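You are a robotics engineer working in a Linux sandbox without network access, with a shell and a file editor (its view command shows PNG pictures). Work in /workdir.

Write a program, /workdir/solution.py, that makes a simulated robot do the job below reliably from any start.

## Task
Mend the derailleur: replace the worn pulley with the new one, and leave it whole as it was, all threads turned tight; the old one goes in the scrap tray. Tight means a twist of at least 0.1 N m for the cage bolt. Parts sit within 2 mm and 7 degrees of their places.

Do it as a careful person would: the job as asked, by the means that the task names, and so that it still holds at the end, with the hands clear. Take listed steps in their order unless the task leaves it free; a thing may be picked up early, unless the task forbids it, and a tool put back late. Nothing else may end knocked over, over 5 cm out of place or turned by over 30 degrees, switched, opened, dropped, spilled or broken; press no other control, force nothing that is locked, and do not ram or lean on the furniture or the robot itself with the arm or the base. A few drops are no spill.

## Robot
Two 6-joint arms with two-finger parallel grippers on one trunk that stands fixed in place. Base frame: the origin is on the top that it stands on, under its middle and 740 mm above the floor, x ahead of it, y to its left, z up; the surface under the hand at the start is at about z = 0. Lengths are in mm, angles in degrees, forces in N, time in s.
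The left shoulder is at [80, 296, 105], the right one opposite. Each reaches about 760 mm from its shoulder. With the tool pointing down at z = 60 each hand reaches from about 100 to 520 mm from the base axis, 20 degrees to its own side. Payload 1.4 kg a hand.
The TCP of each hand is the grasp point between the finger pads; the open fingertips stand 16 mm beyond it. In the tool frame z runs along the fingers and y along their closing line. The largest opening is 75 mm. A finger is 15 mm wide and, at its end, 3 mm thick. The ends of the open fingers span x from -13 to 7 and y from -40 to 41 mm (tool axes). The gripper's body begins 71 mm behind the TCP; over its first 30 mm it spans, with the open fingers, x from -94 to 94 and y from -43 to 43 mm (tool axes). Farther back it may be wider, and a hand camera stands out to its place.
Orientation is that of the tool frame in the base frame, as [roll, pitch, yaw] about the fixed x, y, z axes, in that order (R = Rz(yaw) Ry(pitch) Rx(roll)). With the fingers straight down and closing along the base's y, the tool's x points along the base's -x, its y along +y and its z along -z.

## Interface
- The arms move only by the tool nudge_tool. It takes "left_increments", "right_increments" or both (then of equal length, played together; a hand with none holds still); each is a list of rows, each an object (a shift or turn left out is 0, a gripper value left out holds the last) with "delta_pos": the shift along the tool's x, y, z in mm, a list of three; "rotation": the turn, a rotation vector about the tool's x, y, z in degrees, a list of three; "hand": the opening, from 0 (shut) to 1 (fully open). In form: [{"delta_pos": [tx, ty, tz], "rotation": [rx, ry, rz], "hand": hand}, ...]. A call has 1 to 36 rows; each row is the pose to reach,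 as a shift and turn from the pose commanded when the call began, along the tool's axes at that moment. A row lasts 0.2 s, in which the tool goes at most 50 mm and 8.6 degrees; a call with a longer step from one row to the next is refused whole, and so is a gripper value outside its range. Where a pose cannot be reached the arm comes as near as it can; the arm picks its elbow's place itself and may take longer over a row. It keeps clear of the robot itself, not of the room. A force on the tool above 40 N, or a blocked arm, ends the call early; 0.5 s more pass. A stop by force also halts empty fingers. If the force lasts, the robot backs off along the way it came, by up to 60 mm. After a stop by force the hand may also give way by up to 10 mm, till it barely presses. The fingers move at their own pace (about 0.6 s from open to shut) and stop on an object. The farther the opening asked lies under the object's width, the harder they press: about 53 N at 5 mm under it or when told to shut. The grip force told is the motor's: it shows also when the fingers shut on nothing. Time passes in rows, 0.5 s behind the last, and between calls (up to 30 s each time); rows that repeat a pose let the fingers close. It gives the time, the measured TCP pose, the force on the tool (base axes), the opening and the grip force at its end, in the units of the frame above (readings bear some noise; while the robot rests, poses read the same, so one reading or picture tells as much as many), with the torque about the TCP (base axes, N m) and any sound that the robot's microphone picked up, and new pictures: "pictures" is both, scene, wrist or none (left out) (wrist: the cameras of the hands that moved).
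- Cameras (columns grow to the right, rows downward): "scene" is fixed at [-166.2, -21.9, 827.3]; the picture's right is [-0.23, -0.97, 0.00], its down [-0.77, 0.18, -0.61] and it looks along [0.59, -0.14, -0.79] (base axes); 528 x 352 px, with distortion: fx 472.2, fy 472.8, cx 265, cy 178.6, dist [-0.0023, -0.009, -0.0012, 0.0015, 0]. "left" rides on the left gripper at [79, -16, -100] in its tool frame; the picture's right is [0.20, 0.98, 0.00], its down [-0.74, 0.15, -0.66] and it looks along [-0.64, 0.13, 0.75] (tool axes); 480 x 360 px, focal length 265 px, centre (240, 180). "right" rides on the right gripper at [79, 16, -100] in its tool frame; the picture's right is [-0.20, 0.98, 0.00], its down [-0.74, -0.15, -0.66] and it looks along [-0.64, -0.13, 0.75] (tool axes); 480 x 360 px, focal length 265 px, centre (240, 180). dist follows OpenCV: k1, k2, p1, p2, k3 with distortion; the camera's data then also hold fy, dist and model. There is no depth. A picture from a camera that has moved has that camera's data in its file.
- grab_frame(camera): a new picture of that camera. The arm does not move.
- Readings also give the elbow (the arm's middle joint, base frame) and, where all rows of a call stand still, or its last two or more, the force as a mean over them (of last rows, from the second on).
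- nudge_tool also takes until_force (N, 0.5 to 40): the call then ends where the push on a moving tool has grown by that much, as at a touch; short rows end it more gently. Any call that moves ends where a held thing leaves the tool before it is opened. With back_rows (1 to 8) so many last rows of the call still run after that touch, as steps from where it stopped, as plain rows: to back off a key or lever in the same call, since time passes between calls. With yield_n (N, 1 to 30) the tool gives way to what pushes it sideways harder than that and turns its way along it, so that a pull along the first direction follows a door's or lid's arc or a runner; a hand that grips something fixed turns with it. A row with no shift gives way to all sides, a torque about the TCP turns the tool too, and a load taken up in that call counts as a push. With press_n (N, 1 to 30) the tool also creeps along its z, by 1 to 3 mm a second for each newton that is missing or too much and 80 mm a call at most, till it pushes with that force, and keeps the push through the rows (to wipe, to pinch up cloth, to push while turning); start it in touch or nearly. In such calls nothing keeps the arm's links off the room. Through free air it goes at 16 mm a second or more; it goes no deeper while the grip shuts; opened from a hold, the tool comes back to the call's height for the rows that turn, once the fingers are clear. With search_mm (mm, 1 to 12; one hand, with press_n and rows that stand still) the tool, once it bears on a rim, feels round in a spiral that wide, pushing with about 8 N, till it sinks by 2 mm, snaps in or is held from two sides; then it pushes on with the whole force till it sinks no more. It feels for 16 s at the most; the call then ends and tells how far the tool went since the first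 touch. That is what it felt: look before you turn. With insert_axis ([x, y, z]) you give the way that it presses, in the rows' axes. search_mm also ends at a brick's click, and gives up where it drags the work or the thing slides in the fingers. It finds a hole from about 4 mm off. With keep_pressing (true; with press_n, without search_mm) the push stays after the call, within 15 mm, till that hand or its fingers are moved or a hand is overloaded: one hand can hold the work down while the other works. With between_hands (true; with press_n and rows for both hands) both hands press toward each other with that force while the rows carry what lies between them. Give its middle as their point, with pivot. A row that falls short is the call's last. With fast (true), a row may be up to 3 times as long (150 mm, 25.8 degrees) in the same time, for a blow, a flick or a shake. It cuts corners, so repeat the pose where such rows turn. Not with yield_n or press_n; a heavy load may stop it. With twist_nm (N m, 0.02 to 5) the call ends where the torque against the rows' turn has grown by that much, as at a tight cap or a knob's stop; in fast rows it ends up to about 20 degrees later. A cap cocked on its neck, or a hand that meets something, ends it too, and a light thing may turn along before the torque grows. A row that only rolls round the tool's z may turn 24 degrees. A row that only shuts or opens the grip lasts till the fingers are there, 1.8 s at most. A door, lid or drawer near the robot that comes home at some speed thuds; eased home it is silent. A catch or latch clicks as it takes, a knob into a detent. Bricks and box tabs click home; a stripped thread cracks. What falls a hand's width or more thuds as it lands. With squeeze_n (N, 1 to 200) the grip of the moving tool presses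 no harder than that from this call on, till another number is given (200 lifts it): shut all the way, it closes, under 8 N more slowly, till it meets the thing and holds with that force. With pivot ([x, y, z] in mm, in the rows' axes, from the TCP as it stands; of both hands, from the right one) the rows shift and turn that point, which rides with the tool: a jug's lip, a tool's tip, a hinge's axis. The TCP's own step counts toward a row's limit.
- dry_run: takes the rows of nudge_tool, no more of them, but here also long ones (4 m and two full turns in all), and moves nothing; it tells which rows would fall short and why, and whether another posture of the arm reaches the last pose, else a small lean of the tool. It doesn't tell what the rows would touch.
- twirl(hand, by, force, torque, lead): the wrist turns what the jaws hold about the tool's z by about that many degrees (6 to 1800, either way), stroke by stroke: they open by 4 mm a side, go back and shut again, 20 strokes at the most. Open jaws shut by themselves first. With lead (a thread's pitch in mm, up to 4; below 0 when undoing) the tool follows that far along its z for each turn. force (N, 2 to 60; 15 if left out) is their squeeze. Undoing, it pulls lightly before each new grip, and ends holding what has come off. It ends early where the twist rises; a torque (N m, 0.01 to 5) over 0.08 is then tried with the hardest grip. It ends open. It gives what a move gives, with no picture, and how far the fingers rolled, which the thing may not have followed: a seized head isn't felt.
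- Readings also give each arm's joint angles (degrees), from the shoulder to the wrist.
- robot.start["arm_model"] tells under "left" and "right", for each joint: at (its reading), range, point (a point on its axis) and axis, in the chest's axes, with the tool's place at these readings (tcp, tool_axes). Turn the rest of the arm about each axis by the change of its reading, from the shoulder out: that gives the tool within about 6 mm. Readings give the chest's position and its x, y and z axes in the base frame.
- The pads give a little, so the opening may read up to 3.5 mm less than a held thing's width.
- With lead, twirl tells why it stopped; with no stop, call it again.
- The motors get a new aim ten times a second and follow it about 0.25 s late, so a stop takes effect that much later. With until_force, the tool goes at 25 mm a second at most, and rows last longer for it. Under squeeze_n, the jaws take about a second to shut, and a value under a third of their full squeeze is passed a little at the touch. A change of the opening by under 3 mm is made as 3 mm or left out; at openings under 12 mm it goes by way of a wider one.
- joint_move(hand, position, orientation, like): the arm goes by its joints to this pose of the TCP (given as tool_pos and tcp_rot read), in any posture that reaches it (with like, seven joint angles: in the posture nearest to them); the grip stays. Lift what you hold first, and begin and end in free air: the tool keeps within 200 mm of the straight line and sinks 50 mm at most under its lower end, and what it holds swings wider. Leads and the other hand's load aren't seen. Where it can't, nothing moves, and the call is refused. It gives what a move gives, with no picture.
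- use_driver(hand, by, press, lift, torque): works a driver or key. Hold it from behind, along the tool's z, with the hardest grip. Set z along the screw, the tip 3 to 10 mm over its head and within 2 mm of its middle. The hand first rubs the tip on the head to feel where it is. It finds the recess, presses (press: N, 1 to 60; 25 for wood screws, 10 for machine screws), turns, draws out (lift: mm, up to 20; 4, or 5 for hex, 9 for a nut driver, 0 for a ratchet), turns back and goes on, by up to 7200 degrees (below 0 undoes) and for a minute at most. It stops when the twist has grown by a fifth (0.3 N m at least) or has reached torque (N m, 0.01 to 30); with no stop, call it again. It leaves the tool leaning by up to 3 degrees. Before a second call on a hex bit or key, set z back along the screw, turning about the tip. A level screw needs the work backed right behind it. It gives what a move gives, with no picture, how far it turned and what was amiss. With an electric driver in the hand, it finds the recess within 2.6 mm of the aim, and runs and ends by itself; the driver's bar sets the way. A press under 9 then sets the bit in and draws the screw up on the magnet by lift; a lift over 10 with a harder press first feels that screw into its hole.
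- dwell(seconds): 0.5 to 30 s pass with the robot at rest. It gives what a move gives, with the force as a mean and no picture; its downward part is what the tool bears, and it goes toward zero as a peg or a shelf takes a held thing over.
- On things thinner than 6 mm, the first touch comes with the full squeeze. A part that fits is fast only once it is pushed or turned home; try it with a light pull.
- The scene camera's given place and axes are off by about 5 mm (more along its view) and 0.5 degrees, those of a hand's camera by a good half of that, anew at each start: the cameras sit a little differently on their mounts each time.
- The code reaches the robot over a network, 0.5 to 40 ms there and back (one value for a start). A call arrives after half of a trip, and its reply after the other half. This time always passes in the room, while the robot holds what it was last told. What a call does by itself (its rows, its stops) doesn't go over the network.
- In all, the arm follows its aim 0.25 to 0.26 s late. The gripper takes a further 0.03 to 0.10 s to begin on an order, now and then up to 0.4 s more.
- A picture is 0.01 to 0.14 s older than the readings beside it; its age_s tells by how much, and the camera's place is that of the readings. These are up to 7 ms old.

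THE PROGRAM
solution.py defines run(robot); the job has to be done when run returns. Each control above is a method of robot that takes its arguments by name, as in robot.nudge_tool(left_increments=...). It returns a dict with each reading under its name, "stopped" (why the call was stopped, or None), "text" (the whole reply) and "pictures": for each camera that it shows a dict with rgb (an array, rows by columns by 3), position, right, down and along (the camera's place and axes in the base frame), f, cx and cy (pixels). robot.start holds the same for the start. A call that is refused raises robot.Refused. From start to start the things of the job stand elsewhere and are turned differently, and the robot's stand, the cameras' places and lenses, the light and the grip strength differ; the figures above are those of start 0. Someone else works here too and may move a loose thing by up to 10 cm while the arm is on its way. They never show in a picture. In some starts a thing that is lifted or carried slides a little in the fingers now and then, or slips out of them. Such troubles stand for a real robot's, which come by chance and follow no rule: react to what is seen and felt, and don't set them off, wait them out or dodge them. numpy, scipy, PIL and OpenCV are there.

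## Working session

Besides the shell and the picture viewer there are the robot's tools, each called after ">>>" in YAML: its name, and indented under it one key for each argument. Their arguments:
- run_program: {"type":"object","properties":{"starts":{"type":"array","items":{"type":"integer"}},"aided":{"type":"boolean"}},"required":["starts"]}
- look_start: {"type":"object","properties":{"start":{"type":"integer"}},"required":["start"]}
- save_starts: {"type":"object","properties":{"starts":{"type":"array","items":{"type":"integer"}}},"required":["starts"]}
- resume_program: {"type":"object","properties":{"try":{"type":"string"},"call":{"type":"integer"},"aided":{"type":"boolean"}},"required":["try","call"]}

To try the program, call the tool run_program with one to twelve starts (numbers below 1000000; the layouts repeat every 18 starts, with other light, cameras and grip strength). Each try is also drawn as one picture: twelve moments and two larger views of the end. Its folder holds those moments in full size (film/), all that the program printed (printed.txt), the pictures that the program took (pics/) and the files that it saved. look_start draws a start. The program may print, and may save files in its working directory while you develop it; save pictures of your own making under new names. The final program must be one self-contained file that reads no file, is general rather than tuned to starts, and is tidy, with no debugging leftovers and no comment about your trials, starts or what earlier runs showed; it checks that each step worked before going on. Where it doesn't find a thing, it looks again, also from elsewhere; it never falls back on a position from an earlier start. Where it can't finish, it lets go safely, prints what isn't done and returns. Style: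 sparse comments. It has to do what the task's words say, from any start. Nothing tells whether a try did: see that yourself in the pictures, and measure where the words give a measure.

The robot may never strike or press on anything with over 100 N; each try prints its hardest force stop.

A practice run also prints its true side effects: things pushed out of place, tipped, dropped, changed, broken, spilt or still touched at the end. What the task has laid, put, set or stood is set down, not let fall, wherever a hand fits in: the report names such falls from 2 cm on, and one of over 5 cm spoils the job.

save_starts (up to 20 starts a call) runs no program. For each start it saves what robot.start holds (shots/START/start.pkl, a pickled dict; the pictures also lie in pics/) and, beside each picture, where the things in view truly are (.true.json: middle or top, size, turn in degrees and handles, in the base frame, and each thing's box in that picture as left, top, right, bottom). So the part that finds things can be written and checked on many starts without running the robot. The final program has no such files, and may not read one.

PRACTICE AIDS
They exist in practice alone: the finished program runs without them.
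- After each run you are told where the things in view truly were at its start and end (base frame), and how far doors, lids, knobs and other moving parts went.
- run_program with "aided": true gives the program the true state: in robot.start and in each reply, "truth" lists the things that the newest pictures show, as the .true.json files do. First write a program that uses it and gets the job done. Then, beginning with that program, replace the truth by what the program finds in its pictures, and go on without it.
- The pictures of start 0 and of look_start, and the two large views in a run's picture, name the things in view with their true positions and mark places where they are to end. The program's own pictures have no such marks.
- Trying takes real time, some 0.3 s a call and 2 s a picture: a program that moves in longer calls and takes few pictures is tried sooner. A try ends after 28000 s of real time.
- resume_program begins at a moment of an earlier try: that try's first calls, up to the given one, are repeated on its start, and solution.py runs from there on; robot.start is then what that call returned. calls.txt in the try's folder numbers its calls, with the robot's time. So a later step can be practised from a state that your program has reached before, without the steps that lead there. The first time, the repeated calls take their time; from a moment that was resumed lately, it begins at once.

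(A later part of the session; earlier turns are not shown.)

>>> run_program:
  starts: [126,127,128,129,130,131,132,133,134]

```text
start 126: the program ran to its end; ended at 1034 s after 855 calls; force stops 0; side effects: none; picture: runs/087_start126/film.png
truly, at the start (base frame, mm): guide pulley middle [341.0, -203.0, 67.0], turned -45.0 degrees; new pulley middle [472.0, -211.0, 5.0], turned -21.0 degrees; cage plate middle [366.0, -228.0, 80.0], turned -45.0 degrees; cage bolt middle [341.0, -202.0, 75.0], turned -45.0 degrees; cage bolt middle [392.0, -253.0, 75.0], turned -45.0 degrees; worn pulley middle [392.0, -254.0, 67.0], turned -45.0 degrees; scrap tray top [225.0, -30.0, 4.0], turned -45.0 degrees; derailleur parts board middle [539.0, -408.0, 26.0], turned -22.0 degrees; hex driver middle [619.0, -397.0, 84.0], turned -22.0 degrees; derailleur leaflet middle [624.0, -85.0, 133.0], turned -55.0 degrees; scrap tray middle [225.0, -30.0, 13.0], turned -45.0 degrees
truly, at the end (base frame, mm): guide pulley middle [341.0, -203.0, 67.0], turned -45.0 degrees; new pulley middle [392.0, -253.0, 67.0], turned -20.0 degrees; cage plate middle [366.0, -228.0, 80.0], turned -45.0 degrees; cage bolt middle [341.0, -202.0, 75.0], turned -115.0 degrees; cage bolt middle [392.0, -253.0, 75.0], turned -148.0 degrees; worn pulley middle [227.0, -30.0, 9.0], turned 14.0 degrees; scrap tray top [225.0, -30.0, 4.0], turned -45.0 degrees; scrap tray middle [225.0, -30.0, 13.0], turned -45.0 degrees; derailleur parts board middle [539.0, -408.0, 26.0], turned -22.0 degrees; derailleur leaflet middle [624.0, -85.0, 133.0], turned -55.0 degrees; hex driver middle [619.0, -397.0, 84.0], turned -22.0 degrees
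A cage bolt holds a twist of 0.17 N m.
A cage bolt holds a twist of 0.15 N m.

start 127: the program ran to its end; ended at 1103 s after 895 calls; force stops 0; side effects: none; picture: runs/087_start127/film.png
truly, at the start (base frame, mm): guide pulley middle [341.0, -203.0, 67.0], turned -45.0 degrees; new pulley middle [360.0, -281.0, 5.0], turned -11.0 degrees; cage plate middle [366.0, -228.0, 80.0], turned -45.0 degrees; cage bolt middle [341.0, -202.0, 75.0], turned -45.0 degrees; cage bolt middle [392.0, -253.0, 75.0], turned -45.0 degrees; worn pulley middle [392.0, -254.0, 67.0], turned -45.0 degrees; scrap tray top [225.0, -30.0, 4.0], turned -45.0 degrees; derailleur parts board middle [564.0, -419.0, 26.0], turned -66.0 degrees; hex driver middle [629.0, -467.0, 84.0], turned -66.0 degrees; scrap tray middle [225.0, -30.0, 13.0], turned -45.0 degrees; derailleur leaflet middle [567.0, 33.0, 133.0], turned -36.0 degrees
truly, at the end (base frame, mm): guide pulley middle [341.0, -203.0, 67.0], turned -45.0 degrees; new pulley middle [391.0, -252.0, 67.0], turned 106.0 degrees; cage plate middle [366.0, -228.0, 80.0], turned -46.0 degrees; cage bolt middle [341.0, -202.0, 75.0], turned -102.0 degrees; cage bolt middle [392.0, -253.0, 75.0], turned -144.0 degrees; worn pulley middle [225.0, -31.0, 9.0], turned 15.0 degrees; scrap tray top [225.0, -30.0, 4.0], turned -45.0 degrees; scrap tray middle [225.0, -30.0, 13.0], turned -45.0 degrees; derailleur parts board middle [564.0, -419.0, 26.0], turned -66.0 degrees; derailleur leaflet middle [567.0, 33.0, 133.0], turned -36.0 degrees; hex driver middle [629.0, -467.0, 84.0], turned -66.0 degrees
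A cage bolt holds a twist of 0.16 N m.
A cage bolt holds a twist of 0.15 N m.

start 128: the program ran to its end; ended at 974 s after 792 calls; force stops 0; side effects: none; picture: runs/087_start128/film.png
truly, at the start (base frame, mm): guide pulley middle [270.0, -273.0, 67.0], turned -45.0 degrees; new pulley middle [421.0, -321.0, 13.0], turned 100.0 degrees; cage plate middle [296.0, -298.0, 80.0], turned -45.0 degrees; cage bolt middle [270.0, -273.0, 75.0], turned -45.0 degrees; cage bolt middle [321.0, -324.0, 75.0], turned -45.0 degrees; worn pulley middle [321.0, -324.0, 67.0], turned -45.0 degrees; scrap tray top [154.0, -100.0, 4.0], turned -45.0 degrees; derailleur parts board middle [523.0, -426.0, 26.0], turned -15.0 degrees; hex driver middle [601.0, -406.0, 84.0], turned -15.0 degrees; derailleur leaflet middle [568.0, -86.0, 133.0], turned -48.0 degrees; scrap tray middle [154.0, -100.0, 13.0], turned -45.0 degrees
truly, at the end (base frame, mm): guide pulley middle [270.0, -273.0, 67.0], turned -45.0 degrees; new pulley middle [320.0, -323.0, 67.0], turned 145.0 degrees; cage plate middle [296.0, -299.0, 80.0], turned -45.0 degrees; cage bolt middle [321.0, -324.0, 75.0], turned -92.0 degrees; worn pulley middle [155.0, -96.0, 9.0], turned 30.0 degrees; scrap tray top [154.0, -100.0, 4.0], turned -45.0 degrees; derailleur parts board middle [523.0, -426.0, 26.0], turned -15.0 degrees; hex driver middle [601.0, -406.0, 84.0], turned -15.0 degrees; scrap tray middle [154.0, -100.0, 13.0], turned -45.0 degrees; derailleur leaflet middle [568.0, -86.0, 133.0], turned -48.0 degrees
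A cage bolt holds a twist of 0.14 N m.
A cage bolt holds a twist of 0.16 N m.

start 129: the program ran to its end; ended at 1059 s after 862 calls; force stops 0; side effects: none; picture: runs/087_start129/film.png
truly, at the start (base frame, mm): guide pulley middle [341.0, -273.0, 67.0], turned -45.0 degrees; new pulley middle [492.0, -462.0, 16.0], turned -62.0 degrees; cage plate middle [366.0, -298.0, 80.0], turned -45.0 degrees; cage bolt middle [341.0, -273.0, 75.0], turned -45.0 degrees; cage bolt middle [392.0, -324.0, 75.0], turned -45.0 degrees; worn pulley middle [392.0, -324.0, 67.0], turned -45.0 degrees; scrap tray top [225.0, -100.0, 4.0], turned -45.0 degrees; derailleur parts board middle [618.0, -437.0, 26.0], turned -30.0 degrees; scrap tray middle [225.0, -100.0, 13.0], turned -45.0 degrees; hex driver middle [698.0, -438.0, 84.0], turned -30.0 degrees; derailleur leaflet middle [566.0, -1.0, 133.0], turned -52.0 degrees
truly, at the end (base frame, mm): guide pulley middle [341.0, -273.0, 67.0], turned -45.0 degrees; new pulley middle [391.0, -324.0, 67.0], turned -131.0 degrees; cage plate middle [366.0, -298.0, 80.0], turned -46.0 degrees; worn pulley middle [229.0, -104.0, 9.0], turned 15.0 degrees; scrap tray top [225.0, -100.0, 4.0], turned -45.0 degrees; derailleur leaflet middle [566.0, -1.0, 133.0], turned -52.0 degrees; scrap tray middle [225.0, -100.0, 13.0], turned -45.0 degrees; derailleur parts board middle [618.0, -437.0, 26.0], turned -30.0 degrees
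A cage bolt holds a twist of 0.17 N m.
A cage bolt holds a twist of 0.17 N m.

start 130: the program ran to its end; ended at 1102 s after 874 calls; force stops 0; side effects: none; picture: runs/087_start130/film.png
truly, at the start (base frame, mm): guide pulley middle [341.0, -203.0, 67.0], turned -45.0 degrees; new pulley middle [604.0, -416.0, 17.0], turned -34.0 degrees; cage plate middle [366.0, -228.0, 80.0], turned -45.0 degrees; cage bolt middle [392.0, -253.0, 75.0], turned -45.0 degrees; worn pulley middle [392.0, -254.0, 67.0], turned -45.0 degrees; scrap tray top [225.0, -30.0, 4.0], turned -45.0 degrees; derailleur parts board middle [550.0, -446.0, 26.0], turned -81.0 degrees; hex driver middle [600.0, -509.0, 84.0], turned -81.0 degrees; scrap tray middle [225.0, -30.0, 13.0], turned -45.0 degrees; derailleur leaflet middle [602.0, 13.0, 133.0], turned -39.0 degrees
truly, at the end (base frame, mm): cage plate middle [366.0, -228.0, 80.0], turned -45.0 degrees; worn pulley middle [228.0, -28.0, 9.0], turned 16.0 degrees; scrap tray top [225.0, -30.0, 4.0], turned -45.0 degrees; scrap tray middle [225.0, -30.0, 13.0], turned -45.0 degrees; derailleur parts board middle [550.0, -446.0, 26.0], turned -81.0 degrees; hex driver middle [600.0, -509.0, 84.0], turned -81.0 degrees; derailleur leaflet middle [602.0, 13.0, 133.0], turned -39.0 degrees
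A cage bolt holds a twist of 0.16 N m.
A cage bolt holds a twist of 0.15 N m.

start 131: the program ran to its end; ended at 1062 s after 853 calls; force stops 0; side effects: none; picture: runs/087_start131/film.png
truly, at the start (base frame, mm): guide pulley middle [341.0, -203.0, 67.0], turned -45.0 degrees; new pulley middle [493.0, -222.0, 5.0], turned 134.0 degrees; cage plate middle [366.0, -228.0, 80.0], turned -45.0 degrees; cage bolt middle [341.0, -202.0, 75.0], turned -45.0 degrees; cage bolt middle [392.0, -253.0, 75.0], turned -45.0 degrees; worn pulley middle [392.0, -254.0, 67.0], turned -45.0 degrees; scrap tray top [225.0, -30.0, 4.0], turned -45.0 degrees; derailleur parts board middle [604.0, -381.0, 26.0], turned -29.0 degrees; hex driver middle [685.0, -380.0, 84.0], turned -29.0 degrees; derailleur leaflet middle [512.0, 65.0, 133.0], turned -30.0 degrees; scrap tray middle [225.0, -30.0, 13.0], turned -45.0 degrees
truly, at the end (base frame, mm): guide pulley middle [341.0, -203.0, 67.0], turned -45.0 degrees; new pulley middle [391.0, -253.0, 67.0], turned 136.0 degrees; cage plate middle [366.0, -227.0, 80.0], turned -45.0 degrees; cage bolt middle [341.0, -202.0, 75.0], turned -137.0 degrees; cage bolt middle [392.0, -253.0, 75.0], turned -145.0 degrees; worn pulley middle [227.0, -31.0, 9.0], turned 14.0 degrees; scrap tray top [225.0, -30.0, 4.0], turned -45.0 degrees; derailleur leaflet middle [512.0, 65.0, 133.0], turned -30.0 degrees; scrap tray middle [225.0, -30.0, 13.0], turned -45.0 degrees; derailleur parts board middle [604.0, -381.0, 26.0], turned -29.0 degrees
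A cage bolt holds a twist of 0.17 N m.
A cage bolt holds a twist of 0.17 N m.

start 132: the program ran to its end; ended at 1017 s after 814 calls; force stops 0; side effects: none; picture: runs/087_start132/film.png
truly, at the start (base frame, mm): guide pulley middle [306.0, -238.0, 67.0], turned -45.0 degrees; new pulley middle [274.0, -368.0, 5.0], turned -166.0 degrees; cage plate middle [331.0, -263.0, 80.0], turned -45.0 degrees; cage bolt middle [356.0, -288.0, 75.0], turned -45.0 degrees; worn pulley middle [357.0, -289.0, 67.0], turned -45.0 degrees; scrap tray top [190.0, -65.0, 4.0], turned -45.0 degrees; derailleur parts board middle [596.0, -371.0, 26.0], turned -41.0 degrees; derailleur leaflet middle [585.0, -59.0, 133.0], turned -44.0 degrees; scrap tray middle [190.0, -65.0, 13.0], turned -45.0 degrees
truly, at the end (base frame, mm): guide pulley middle [306.0, -238.0, 67.0], turned -45.0 degrees; new pulley middle [356.0, -289.0, 67.0], turned -147.0 degrees; cage plate middle [331.0, -263.0, 80.0], turned -45.0 degrees; worn pulley middle [188.0, -68.0, 9.0], turned 49.0 degrees; scrap tray top [190.0, -65.0, 4.0], turned -45.0 degrees; derailleur leaflet middle [585.0, -59.0, 133.0], turned -44.0 degrees; scrap tray middle [190.0, -65.0, 13.0], turned -45.0 degrees; derailleur parts board middle [596.0, -371.0, 26.0], turned -41.0 degrees
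A cage bolt holds a twist of 0.19 N m.
A cage bolt holds a twist of 0.18 N m.

start 133: the program ran to its end; ended at 1030 s after 839 calls; force stops 0; side effects: none; picture: runs/087_start133/film.png
truly, at the start (base frame, mm): guide pulley middle [341.0, -203.0, 67.0], turned -45.0 degrees; new pulley middle [395.0, -304.0, 5.0], turned -155.0 degrees; cage plate middle [366.0, -228.0, 80.0], turned -45.0 degrees; cage bolt middle [341.0, -202.0, 75.0], turned -45.0 degrees; cage bolt middle [392.0, -253.0, 75.0], turned -45.0 degrees; worn pulley middle [392.0, -254.0, 67.0], turned -45.0 degrees; scrap tray top [225.0, -30.0, 4.0], turned -45.0 degrees; derailleur parts board middle [637.0, -373.0, 26.0], turned -58.0 degrees; hex driver middle [708.0, -412.0, 84.0], turned -58.0 degrees; scrap tray middle [225.0, -30.0, 13.0], turned -45.0 degrees; derailleur leaflet middle [580.0, 29.0, 133.0], turned -39.0 degrees
truly, at the end (base frame, mm): guide pulley middle [341.0, -202.0, 67.0], turned -46.0 degrees; new pulley middle [392.0, -254.0, 67.0], turned -97.0 degrees; cage plate middle [366.0, -228.0, 80.0], turned -45.0 degrees; cage bolt middle [341.0, -202.0, 75.0], turned -115.0 degrees; cage bolt middle [392.0, -253.0, 75.0], turned -153.0 degrees; worn pulley middle [228.0, -34.0, 9.0], turned 16.0 degrees; scrap tray top [225.0, -30.0, 4.0], turned -45.0 degrees; scrap tray middle [225.0, -30.0, 13.0], turned -45.0 degrees; derailleur leaflet middle [580.0, 29.0, 133.0], turned -39.0 degrees; derailleur parts board middle [637.0, -373.0, 26.0], turned -58.0 degrees
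A cage bolt holds a twist of 0.17 N m.
A cage bolt holds a twist of 0.16 N m.

start 134: the program ran to its end; ended at 1132 s after 926 calls; force stops 0; side effects: none; picture: runs/087_start134/film.png
truly, at the start (base frame, mm): guide pulley middle [341.0, -203.0, 67.0], turned -45.0 degrees; new pulley middle [291.0, -319.0, 5.0], turned -126.0 degrees; cage plate middle [366.0, -228.0, 80.0], turned -45.0 degrees; cage bolt middle [392.0, -253.0, 75.0], turned -45.0 degrees; worn pulley middle [392.0, -254.0, 67.0], turned -45.0 degrees; scrap tray top [225.0, -30.0, 4.0], turned -45.0 degrees; derailleur parts board middle [585.0, -416.0, 26.0], turned -12.0 degrees; hex driver middle [662.0, -392.0, 84.0], turned -12.0 degrees; scrap tray middle [225.0, -30.0, 13.0], turned -45.0 degrees; derailleur leaflet middle [528.0, 23.0, 133.0], turned -50.0 degrees
truly, at the end (base frame, mm): guide pulley middle [341.0, -203.0, 67.0], turned -45.0 degrees; new pulley middle [391.0, -253.0, 67.0], turned -101.0 degrees; cage plate middle [366.0, -228.0, 80.0], turned -46.0 degrees; worn pulley middle [227.0, -30.0, 9.0], turned 19.0 degrees; scrap tray top [225.0, -30.0, 4.0], turned -45.0 degrees; derailleur leaflet middle [528.0, 23.0, 133.0], turned -50.0 degrees; scrap tray middle [225.0, -30.0, 13.0], turned -45.0 degrees; derailleur parts board middle [585.0, -416.0, 26.0], turned -12.0 degrees; hex driver middle [662.0, -392.0, 84.0], turned -12.0 degrees
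Setback: the cage plate has slid in the fingers.
A cage bolt holds a twist of 0.16 N m.
A cage bolt holds a twist of 0.16 N m.
```

```bash
cd /workdir && cat tmp/ends.py; python3 tmp/ends.py 087
```

```text
import sys,glob,json,re,numpy as np
from PIL import Image, ImageDraw
runs=sorted(sum((glob.glob(f'runs/{r}_start*') for r in sys.argv[1:]),[]))
W,H=130,130; cols=4
M=Image.new('RGB',(cols*3*W+cols*8,((len(runs)+cols-1)//cols)*(H+4)))
for k,r in enumerate(runs):
    fs=sorted(glob.glob(r+'/pics/*_right.json'),key=lambda f:int(re.search(r'(\d+)_right',f)[1]))
    js=[json.load(open(f)) for f in fs]
    key=[a for a in js[0] if 'pos' in a][0]
    P=np.array([j[key] for j in js],float)
    last=len(fs)-1; first=max(i for i in range(last) if np.linalg.norm((P[i]-P[last])[:2])>45)
    grey=[]
    for i,f in enumerate(fs):
        a=np.asarray(Image.open(f.replace('.json','.png')).convert('RGB')).astype(float)[30:150,170:310]
        grey.append(((abs(a[...,0]-a[...,2])<0.2*a.mean(2))&(a.mean(2)>60)).mean()*(len(fs)*0.35<i<len(fs)*0.7)*(P[i][1]>-200)*(P[i][2]<200))
    tray=int(np.argmax(grey))
    x0,y0=(k%cols)*(3*W+8),(k//cols)*(H+4)
    for n,(i,box) in enumerate(((first,(190,90,280,180)),(last,(190,90,280,180)),(tray,(130,0,350,220)))):
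        M.paste(Image.open(fs[i].replace('.json','.png')).convert('RGB').crop(box).resize((W,H),Image.BICUBIC),(x0+n*W,y0))
    ImageDraw.Draw(M).text((x0+2,y0+2),r.split('start')[1],fill=(255,255,0))
M.save('tmp/m.png')
```

View /workdir/tmp/m.png

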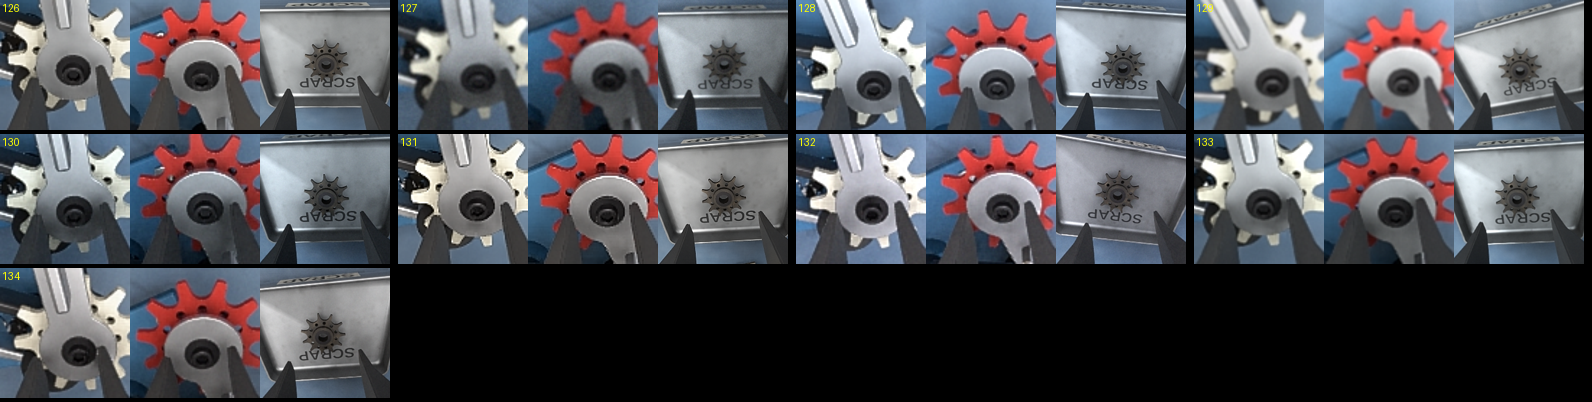

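>>> run_program:
  starts: [135,136,137,138,139,140,141,142,143]

```text
start 135: the program ran to its end; ended at 977 s after 769 calls; force stops 0; side effects: none; picture: runs/088_start135/film.png
truly, at the start (base frame, mm): guide pulley middle [270.0, -273.0, 67.0], turned -45.0 degrees; new pulley middle [482.0, -320.0, 5.0], turned -40.0 degrees; cage plate middle [296.0, -298.0, 80.0], turned -45.0 degrees; cage bolt middle [270.0, -273.0, 75.0], turned -45.0 degrees; cage bolt middle [321.0, -324.0, 75.0], turned -45.0 degrees; worn pulley middle [321.0, -324.0, 67.0], turned -45.0 degrees; scrap tray top [154.0, -100.0, 4.0], turned -45.0 degrees; derailleur parts board middle [409.0, -526.0, 26.0], turned -73.0 degrees; derailleur leaflet middle [514.0, -10.0, 133.0], turned -49.0 degrees; scrap tray middle [154.0, -100.0, 13.0], turned -45.0 degrees
truly, at the end (base frame, mm): guide pulley middle [270.0, -273.0, 67.0], turned -45.0 degrees; new pulley middle [321.0, -324.0, 67.0], turned -35.0 degrees; cage plate middle [296.0, -299.0, 80.0], turned -45.0 degrees; cage bolt middle [270.0, -273.0, 75.0], turned -127.0 degrees; cage bolt middle [321.0, -324.0, 75.0], turned -109.0 degrees; worn pulley middle [164.0, -93.0, 9.0], turned 30.0 degrees; scrap tray top [154.0, -100.0, 4.0], turned -45.0 degrees; derailleur parts board middle [409.0, -526.0, 26.0], turned -73.0 degrees; derailleur leaflet middle [514.0, -10.0, 133.0], turned -49.0 degrees; scrap tray middle [154.0, -100.0, 13.0], turned -45.0 degrees
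A cage bolt holds a twist of 0.15 N m.
A cage bolt holds a twist of 0.15 N m.

start 136: the program ran to its end; ended at 948 s after 737 calls; force stops 0; side effects: none; picture: runs/088_start136/film.png
truly, at the start (base frame, mm): guide pulley middle [270.0, -273.0, 67.0], turned -45.0 degrees; new pulley middle [503.0, -437.0, 17.0], turned -10.0 degrees; cage plate middle [296.0, -298.0, 80.0], turned -45.0 degrees; cage bolt middle [270.0, -273.0, 75.0], turned -45.0 degrees; cage bolt middle [321.0, -324.0, 75.0], turned -45.0 degrees; worn pulley middle [321.0, -324.0, 67.0], turned -45.0 degrees; scrap tray top [154.0, -100.0, 4.0], turned -45.0 degrees; derailleur parts board middle [516.0, -416.0, 26.0], turned -47.0 degrees; hex driver middle [592.0, -440.0, 84.0], turned -47.0 degrees; derailleur leaflet middle [377.0, -40.0, 133.0], turned -44.0 degrees; scrap tray middle [154.0, -100.0, 13.0], turned -45.0 degrees
truly, at the end (base frame, mm): guide pulley middle [270.0, -273.0, 67.0], turned -45.0 degrees; new pulley middle [321.0, -323.0, 67.0], turned 68.0 degrees; cage plate middle [296.0, -299.0, 80.0], turned -45.0 degrees; cage bolt middle [270.0, -273.0, 75.0], turned -166.0 degrees; cage bolt middle [321.0, -324.0, 75.0], turned -91.0 degrees; derailleur leaflet middle [377.0, -40.0, 133.0], turned -44.0 degrees; derailleur parts board middle [516.0, -416.0, 26.0], turned -47.0 degrees; hex driver middle [592.0, -440.0, 84.0], turned -47.0 degrees; scrap tray middle [154.0, -100.0, 13.0], turned -45.0 degrees
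A cage bolt holds a twist of 0.18 N m.
A cage bolt holds a twist of 0.18 N m.

start 137: the program ran to its end; ended at 1119 s after 909 calls; force stops 0; side effects: none; picture: runs/088_start137/film.png
truly, at the start (base frame, mm): guide pulley middle [377.0, -238.0, 67.0], turned -45.0 degrees; new pulley middle [647.0, -302.0, 5.0], turned -53.0 degrees; cage plate middle [402.0, -263.0, 80.0], turned -45.0 degrees; cage bolt middle [376.0, -238.0, 75.0], turned -45.0 degrees; cage bolt middle [427.0, -288.0, 75.0], turned -45.0 degrees; worn pulley middle [427.0, -289.0, 67.0], turned -45.0 degrees; derailleur parts board middle [592.0, -471.0, 26.0], turned -21.0 degrees; derailleur leaflet middle [564.0, 9.0, 133.0], turned -51.0 degrees
truly, at the end (base frame, mm): guide pulley middle [377.0, -238.0, 67.0], turned -45.0 degrees; new pulley middle [427.0, -289.0, 67.0], turned -37.0 degrees; cage plate middle [402.0, -263.0, 80.0], turned -46.0 degrees; cage bolt middle [376.0, -238.0, 75.0], turned -172.0 degrees; cage bolt middle [427.0, -288.0, 75.0], turned -108.0 degrees; derailleur leaflet middle [564.0, 9.0, 133.0], turned -51.0 degrees; derailleur parts board middle [592.0, -471.0, 26.0], turned -21.0 degrees
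A cage bolt holds a twist of 0.18 N m.
A cage bolt holds a twist of 0.18 N m.

start 138: the program ran to its end; ended at 1088 s after 887 calls; force stops 0; side effects: none; picture: runs/088_start138/film.png
truly, at the start (base frame, mm): guide pulley middle [341.0, -203.0, 67.0], turned -45.0 degrees; new pulley middle [647.0, -268.0, 5.0], turned -127.0 degrees; cage plate middle [366.0, -228.0, 80.0], turned -45.0 degrees; cage bolt middle [341.0, -202.0, 75.0], turned -45.0 degrees; cage bolt middle [392.0, -253.0, 75.0], turned -45.0 degrees; worn pulley middle [392.0, -254.0, 67.0], turned -45.0 degrees; scrap tray top [225.0, -30.0, 4.0], turned -45.0 degrees; derailleur parts board middle [556.0, -418.0, 26.0], turned -65.0 degrees; hex driver middle [621.0, -465.0, 84.0], turned -65.0 degrees; scrap tray middle [225.0, -30.0, 13.0], turned -45.0 degrees; derailleur leaflet middle [567.0, 35.0, 133.0], turned -44.0 degrees
truly, at the end (base frame, mm): guide pulley middle [341.0, -202.0, 67.0], turned -45.0 degrees; new pulley middle [392.0, -253.0, 67.0], turned -52.0 degrees; cage plate middle [366.0, -228.0, 80.0], turned -46.0 degrees; cage bolt middle [341.0, -202.0, 75.0], turned -133.0 degrees; cage bolt middle [392.0, -253.0, 75.0], turned -139.0 degrees; worn pulley middle [225.0, -27.0, 9.0], turned 15.0 degrees; scrap tray top [225.0, -30.0, 4.0], turned -45.0 degrees; scrap tray middle [225.0, -30.0, 13.0], turned -45.0 degrees; derailleur leaflet middle [567.0, 35.0, 133.0], turned -44.0 degrees; derailleur parts board middle [556.0, -418.0, 26.0], turned -65.0 degrees; hex driver middle [621.0, -465.0, 84.0], turned -65.0 degrees
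A cage bolt holds a twist of 0.17 N m.
A cage bolt holds a twist of 0.17 N m.

start 139: the program ran to its end; ended at 1027 s after 825 calls; force stops 0; side effects: none; picture: runs/088_start139/film.png
truly, at the start (base frame, mm): guide pulley middle [341.0, -273.0, 67.0], turned -45.0 degrees; new pulley middle [556.0, -308.0, 5.0], turned 40.0 degrees; cage plate middle [366.0, -298.0, 80.0], turned -45.0 degrees; cage bolt middle [341.0, -273.0, 75.0], turned -45.0 degrees; cage bolt middle [392.0, -324.0, 75.0], turned -45.0 degrees; worn pulley middle [392.0, -324.0, 67.0], turned -45.0 degrees; scrap tray top [225.0, -100.0, 4.0], turned -45.0 degrees; scrap tray middle [225.0, -100.0, 13.0], turned -45.0 degrees; derailleur leaflet middle [560.0, -52.0, 133.0], turned -48.0 degrees; derailleur parts board middle [523.0, -535.0, 26.0], turned -61.0 degrees; hex driver middle [591.0, -578.0, 84.0], turned -61.0 degrees
truly, at the end (base frame, mm): guide pulley middle [341.0, -273.0, 67.0], turned -44.0 degrees; new pulley middle [391.0, -324.0, 67.0], turned 150.0 degrees; cage plate middle [366.0, -299.0, 80.0], turned -46.0 degrees; cage bolt middle [341.0, -273.0, 75.0], turned -118.0 degrees; cage bolt middle [392.0, -324.0, 75.0], turned -160.0 degrees; worn pulley middle [227.0, -99.0, 9.0], turned 18.0 degrees; scrap tray top [225.0, -100.0, 4.0], turned -45.0 degrees; derailleur leaflet middle [560.0, -52.0, 133.0], turned -48.0 degrees; derailleur parts board middle [523.0, -535.0, 26.0], turned -61.0 degrees; hex driver middle [591.0, -578.0, 84.0], turned -61.0 degrees; scrap tray middle [225.0, -100.0, 13.0], turned -45.0 degrees
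A cage bolt holds a twist of 0.17 N m.
A cage bolt holds a twist of 0.15 N m.

start 140: the program ran to its end; ended at 1039 s after 838 calls; force stops 0; side effects: none; picture: runs/088_start140/film.png
truly, at the start (base frame, mm): guide pulley middle [341.0, -203.0, 67.0], turned -45.0 degrees; new pulley middle [296.0, -323.0, 5.0], turned 93.0 degrees; cage plate middle [366.0, -228.0, 80.0], turned -45.0 degrees; cage bolt middle [341.0, -202.0, 75.0], turned -45.0 degrees; cage bolt middle [392.0, -253.0, 75.0], turned -45.0 degrees; worn pulley middle [392.0, -254.0, 67.0], turned -45.0 degrees; scrap tray top [225.0, -30.0, 4.0], turned -45.0 degrees; derailleur parts board middle [454.0, -421.0, 26.0], turned -46.0 degrees; hex driver middle [531.0, -443.0, 84.0], turned -46.0 degrees; scrap tray middle [225.0, -30.0, 13.0], turned -45.0 degrees; derailleur leaflet middle [649.0, -27.0, 133.0], turned -37.0 degrees
truly, at the end (base frame, mm): guide pulley middle [341.0, -203.0, 67.0], turned -44.0 degrees; new pulley middle [391.0, -252.0, 67.0], turned 116.0 degrees; cage plate middle [366.0, -228.0, 80.0], turned -46.0 degrees; cage bolt middle [341.0, -202.0, 75.0], turned -124.0 degrees; cage bolt middle [392.0, -253.0, 75.0], turned -123.0 degrees; worn pulley middle [222.0, -28.0, 9.0], turned 14.0 degrees; scrap tray top [225.0, -30.0, 4.0], turned -45.0 degrees; derailleur parts board middle [454.0, -421.0, 26.0], turned -46.0 degrees; hex driver middle [531.0, -443.0, 84.0], turned -46.0 degrees; scrap tray middle [225.0, -30.0, 13.0], turned -45.0 degrees; derailleur leaflet middle [649.0, -27.0, 133.0], turned -37.0 degrees
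A cage bolt holds a twist of 0.18 N m.
A cage bolt holds a twist of 0.18 N m.

start 141: the program ran to its end; ended at 1045 s after 846 calls; force stops 0; side effects: none; picture: runs/088_start141/film.png
truly, at the start (base frame, mm): guide pulley middle [377.0, -238.0, 67.0], turned -45.0 degrees; new pulley middle [618.0, -342.0, 17.0], turned 154.0 degrees; cage plate middle [402.0, -263.0, 80.0], turned -45.0 degrees; cage bolt middle [376.0, -238.0, 75.0], turned -45.0 degrees; cage bolt middle [427.0, -288.0, 75.0], turned -45.0 degrees; worn pulley middle [427.0, -289.0, 67.0], turned -45.0 degrees; scrap tray top [260.0, -65.0, 4.0], turned -45.0 degrees; derailleur parts board middle [629.0, -331.0, 26.0], turned -41.0 degrees; scrap tray middle [260.0, -65.0, 13.0], turned -45.0 degrees; hex driver middle [709.0, -347.0, 84.0], turned -41.0 degrees; derailleur leaflet middle [600.0, 29.0, 133.0], turned -52.0 degrees
truly, at the end (base frame, mm): guide pulley middle [377.0, -238.0, 67.0], turned -45.0 degrees; new pulley middle [427.0, -288.0, 67.0], turned 137.0 degrees; cage plate middle [401.0, -263.0, 80.0], turned -46.0 degrees; cage bolt middle [376.0, -238.0, 75.0], turned -143.0 degrees; cage bolt middle [427.0, -288.0, 75.0], turned -139.0 degrees; worn pulley middle [264.0, -65.0, 9.0], turned 14.0 degrees; scrap tray top [260.0, -65.0, 4.0], turned -45.0 degrees; scrap tray middle [260.0, -65.0, 13.0], turned -45.0 degrees; derailleur leaflet middle [600.0, 29.0, 133.0], turned -52.0 degrees; derailleur parts board middle [629.0, -331.0, 26.0], turned -41.0 degrees
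A cage bolt holds a twist of 0.17 N m.
A cage bolt holds a twist of 0.17 N m.

start 142: the program ran to its end; ended at 1102 s after 875 calls; force stops 0; side effects: none; picture: runs/088_start142/film.png
truly, at the start (base frame, mm): guide pulley middle [341.0, -203.0, 67.0], turned -45.0 degrees; new pulley middle [559.0, -167.0, 5.0], turned -99.0 degrees; cage plate middle [366.0, -228.0, 80.0], turned -45.0 degrees; cage bolt middle [341.0, -202.0, 75.0], turned -45.0 degrees; cage bolt middle [392.0, -253.0, 75.0], turned -45.0 degrees; worn pulley middle [392.0, -254.0, 67.0], turned -45.0 degrees; scrap tray top [225.0, -30.0, 4.0], turned -45.0 degrees; derailleur parts board middle [608.0, -396.0, 26.0], turned -28.0 degrees; hex driver middle [688.0, -393.0, 84.0], turned -28.0 degrees; scrap tray middle [225.0, -30.0, 13.0], turned -45.0 degrees; derailleur leaflet middle [641.0, -33.0, 133.0], turned -44.0 degrees
truly, at the end (base frame, mm): guide pulley middle [341.0, -203.0, 67.0], turned -45.0 degrees; new pulley middle [392.0, -253.0, 67.0], turned -42.0 degrees; cage plate middle [366.0, -227.0, 80.0], turned -46.0 degrees; cage bolt middle [341.0, -202.0, 75.0], turned -154.0 degrees; cage bolt middle [392.0, -253.0, 75.0], turned 178.0 degrees; worn pulley middle [225.0, -29.0, 9.0], turned 15.0 degrees; scrap tray top [225.0, -30.0, 4.0], turned -45.0 degrees; scrap tray middle [225.0, -30.0, 13.0], turned -45.0 degrees; derailleur leaflet middle [641.0, -33.0, 133.0], turned -44.0 degrees; derailleur parts board middle [608.0, -396.0, 26.0], turned -28.0 degrees
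Setback: the new pulley isn't where it was.
A cage bolt holds a twist of 0.18 N m.
A cage bolt holds a twist of 0.17 N m.

start 143: the program ran to its end; ended at 978 s after 774 calls; force stops 0; side effects: none; picture: runs/088_start143/film.png
truly, at the start (base frame, mm): guide pulley middle [306.0, -238.0, 67.0], turned -45.0 degrees; new pulley middle [409.0, -255.0, 7.0], turned 2.0 degrees; cage plate middle [331.0, -263.0, 80.0], turned -45.0 degrees; cage bolt middle [356.0, -288.0, 75.0], turned -45.0 degrees; worn pulley middle [357.0, -289.0, 67.0], turned -45.0 degrees; scrap tray top [190.0, -65.0, 4.0], turned -45.0 degrees; derailleur parts board middle [574.0, -433.0, 26.0], turned -21.0 degrees; derailleur leaflet middle [472.0, -16.0, 133.0], turned -43.0 degrees; scrap tray middle [190.0, -65.0, 13.0], turned -45.0 degrees
truly, at the end (base frame, mm): guide pulley middle [306.0, -238.0, 67.0], turned -45.0 degrees; new pulley middle [357.0, -289.0, 67.0], turned -16.0 degrees; cage plate middle [331.0, -263.0, 80.0], turned -46.0 degrees; worn pulley middle [190.0, -65.0, 9.0], turned 32.0 degrees; scrap tray top [190.0, -65.0, 4.0], turned -45.0 degrees; derailleur leaflet middle [472.0, -16.0, 133.0], turned -43.0 degrees; scrap tray middle [190.0, -65.0, 13.0], turned -45.0 degrees; derailleur parts board middle [574.0, -433.0, 26.0], turned -21.0 degrees; hex driver middle [653.0, -420.0, 84.0], turned -21.0 degrees
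A cage bolt holds a twist of 0.19 N m.
A cage bolt holds a twist of 0.18 N m.
```

```bash
cd /workdir && python3 tmp/ends.py 088
```

```text
(no output)
```

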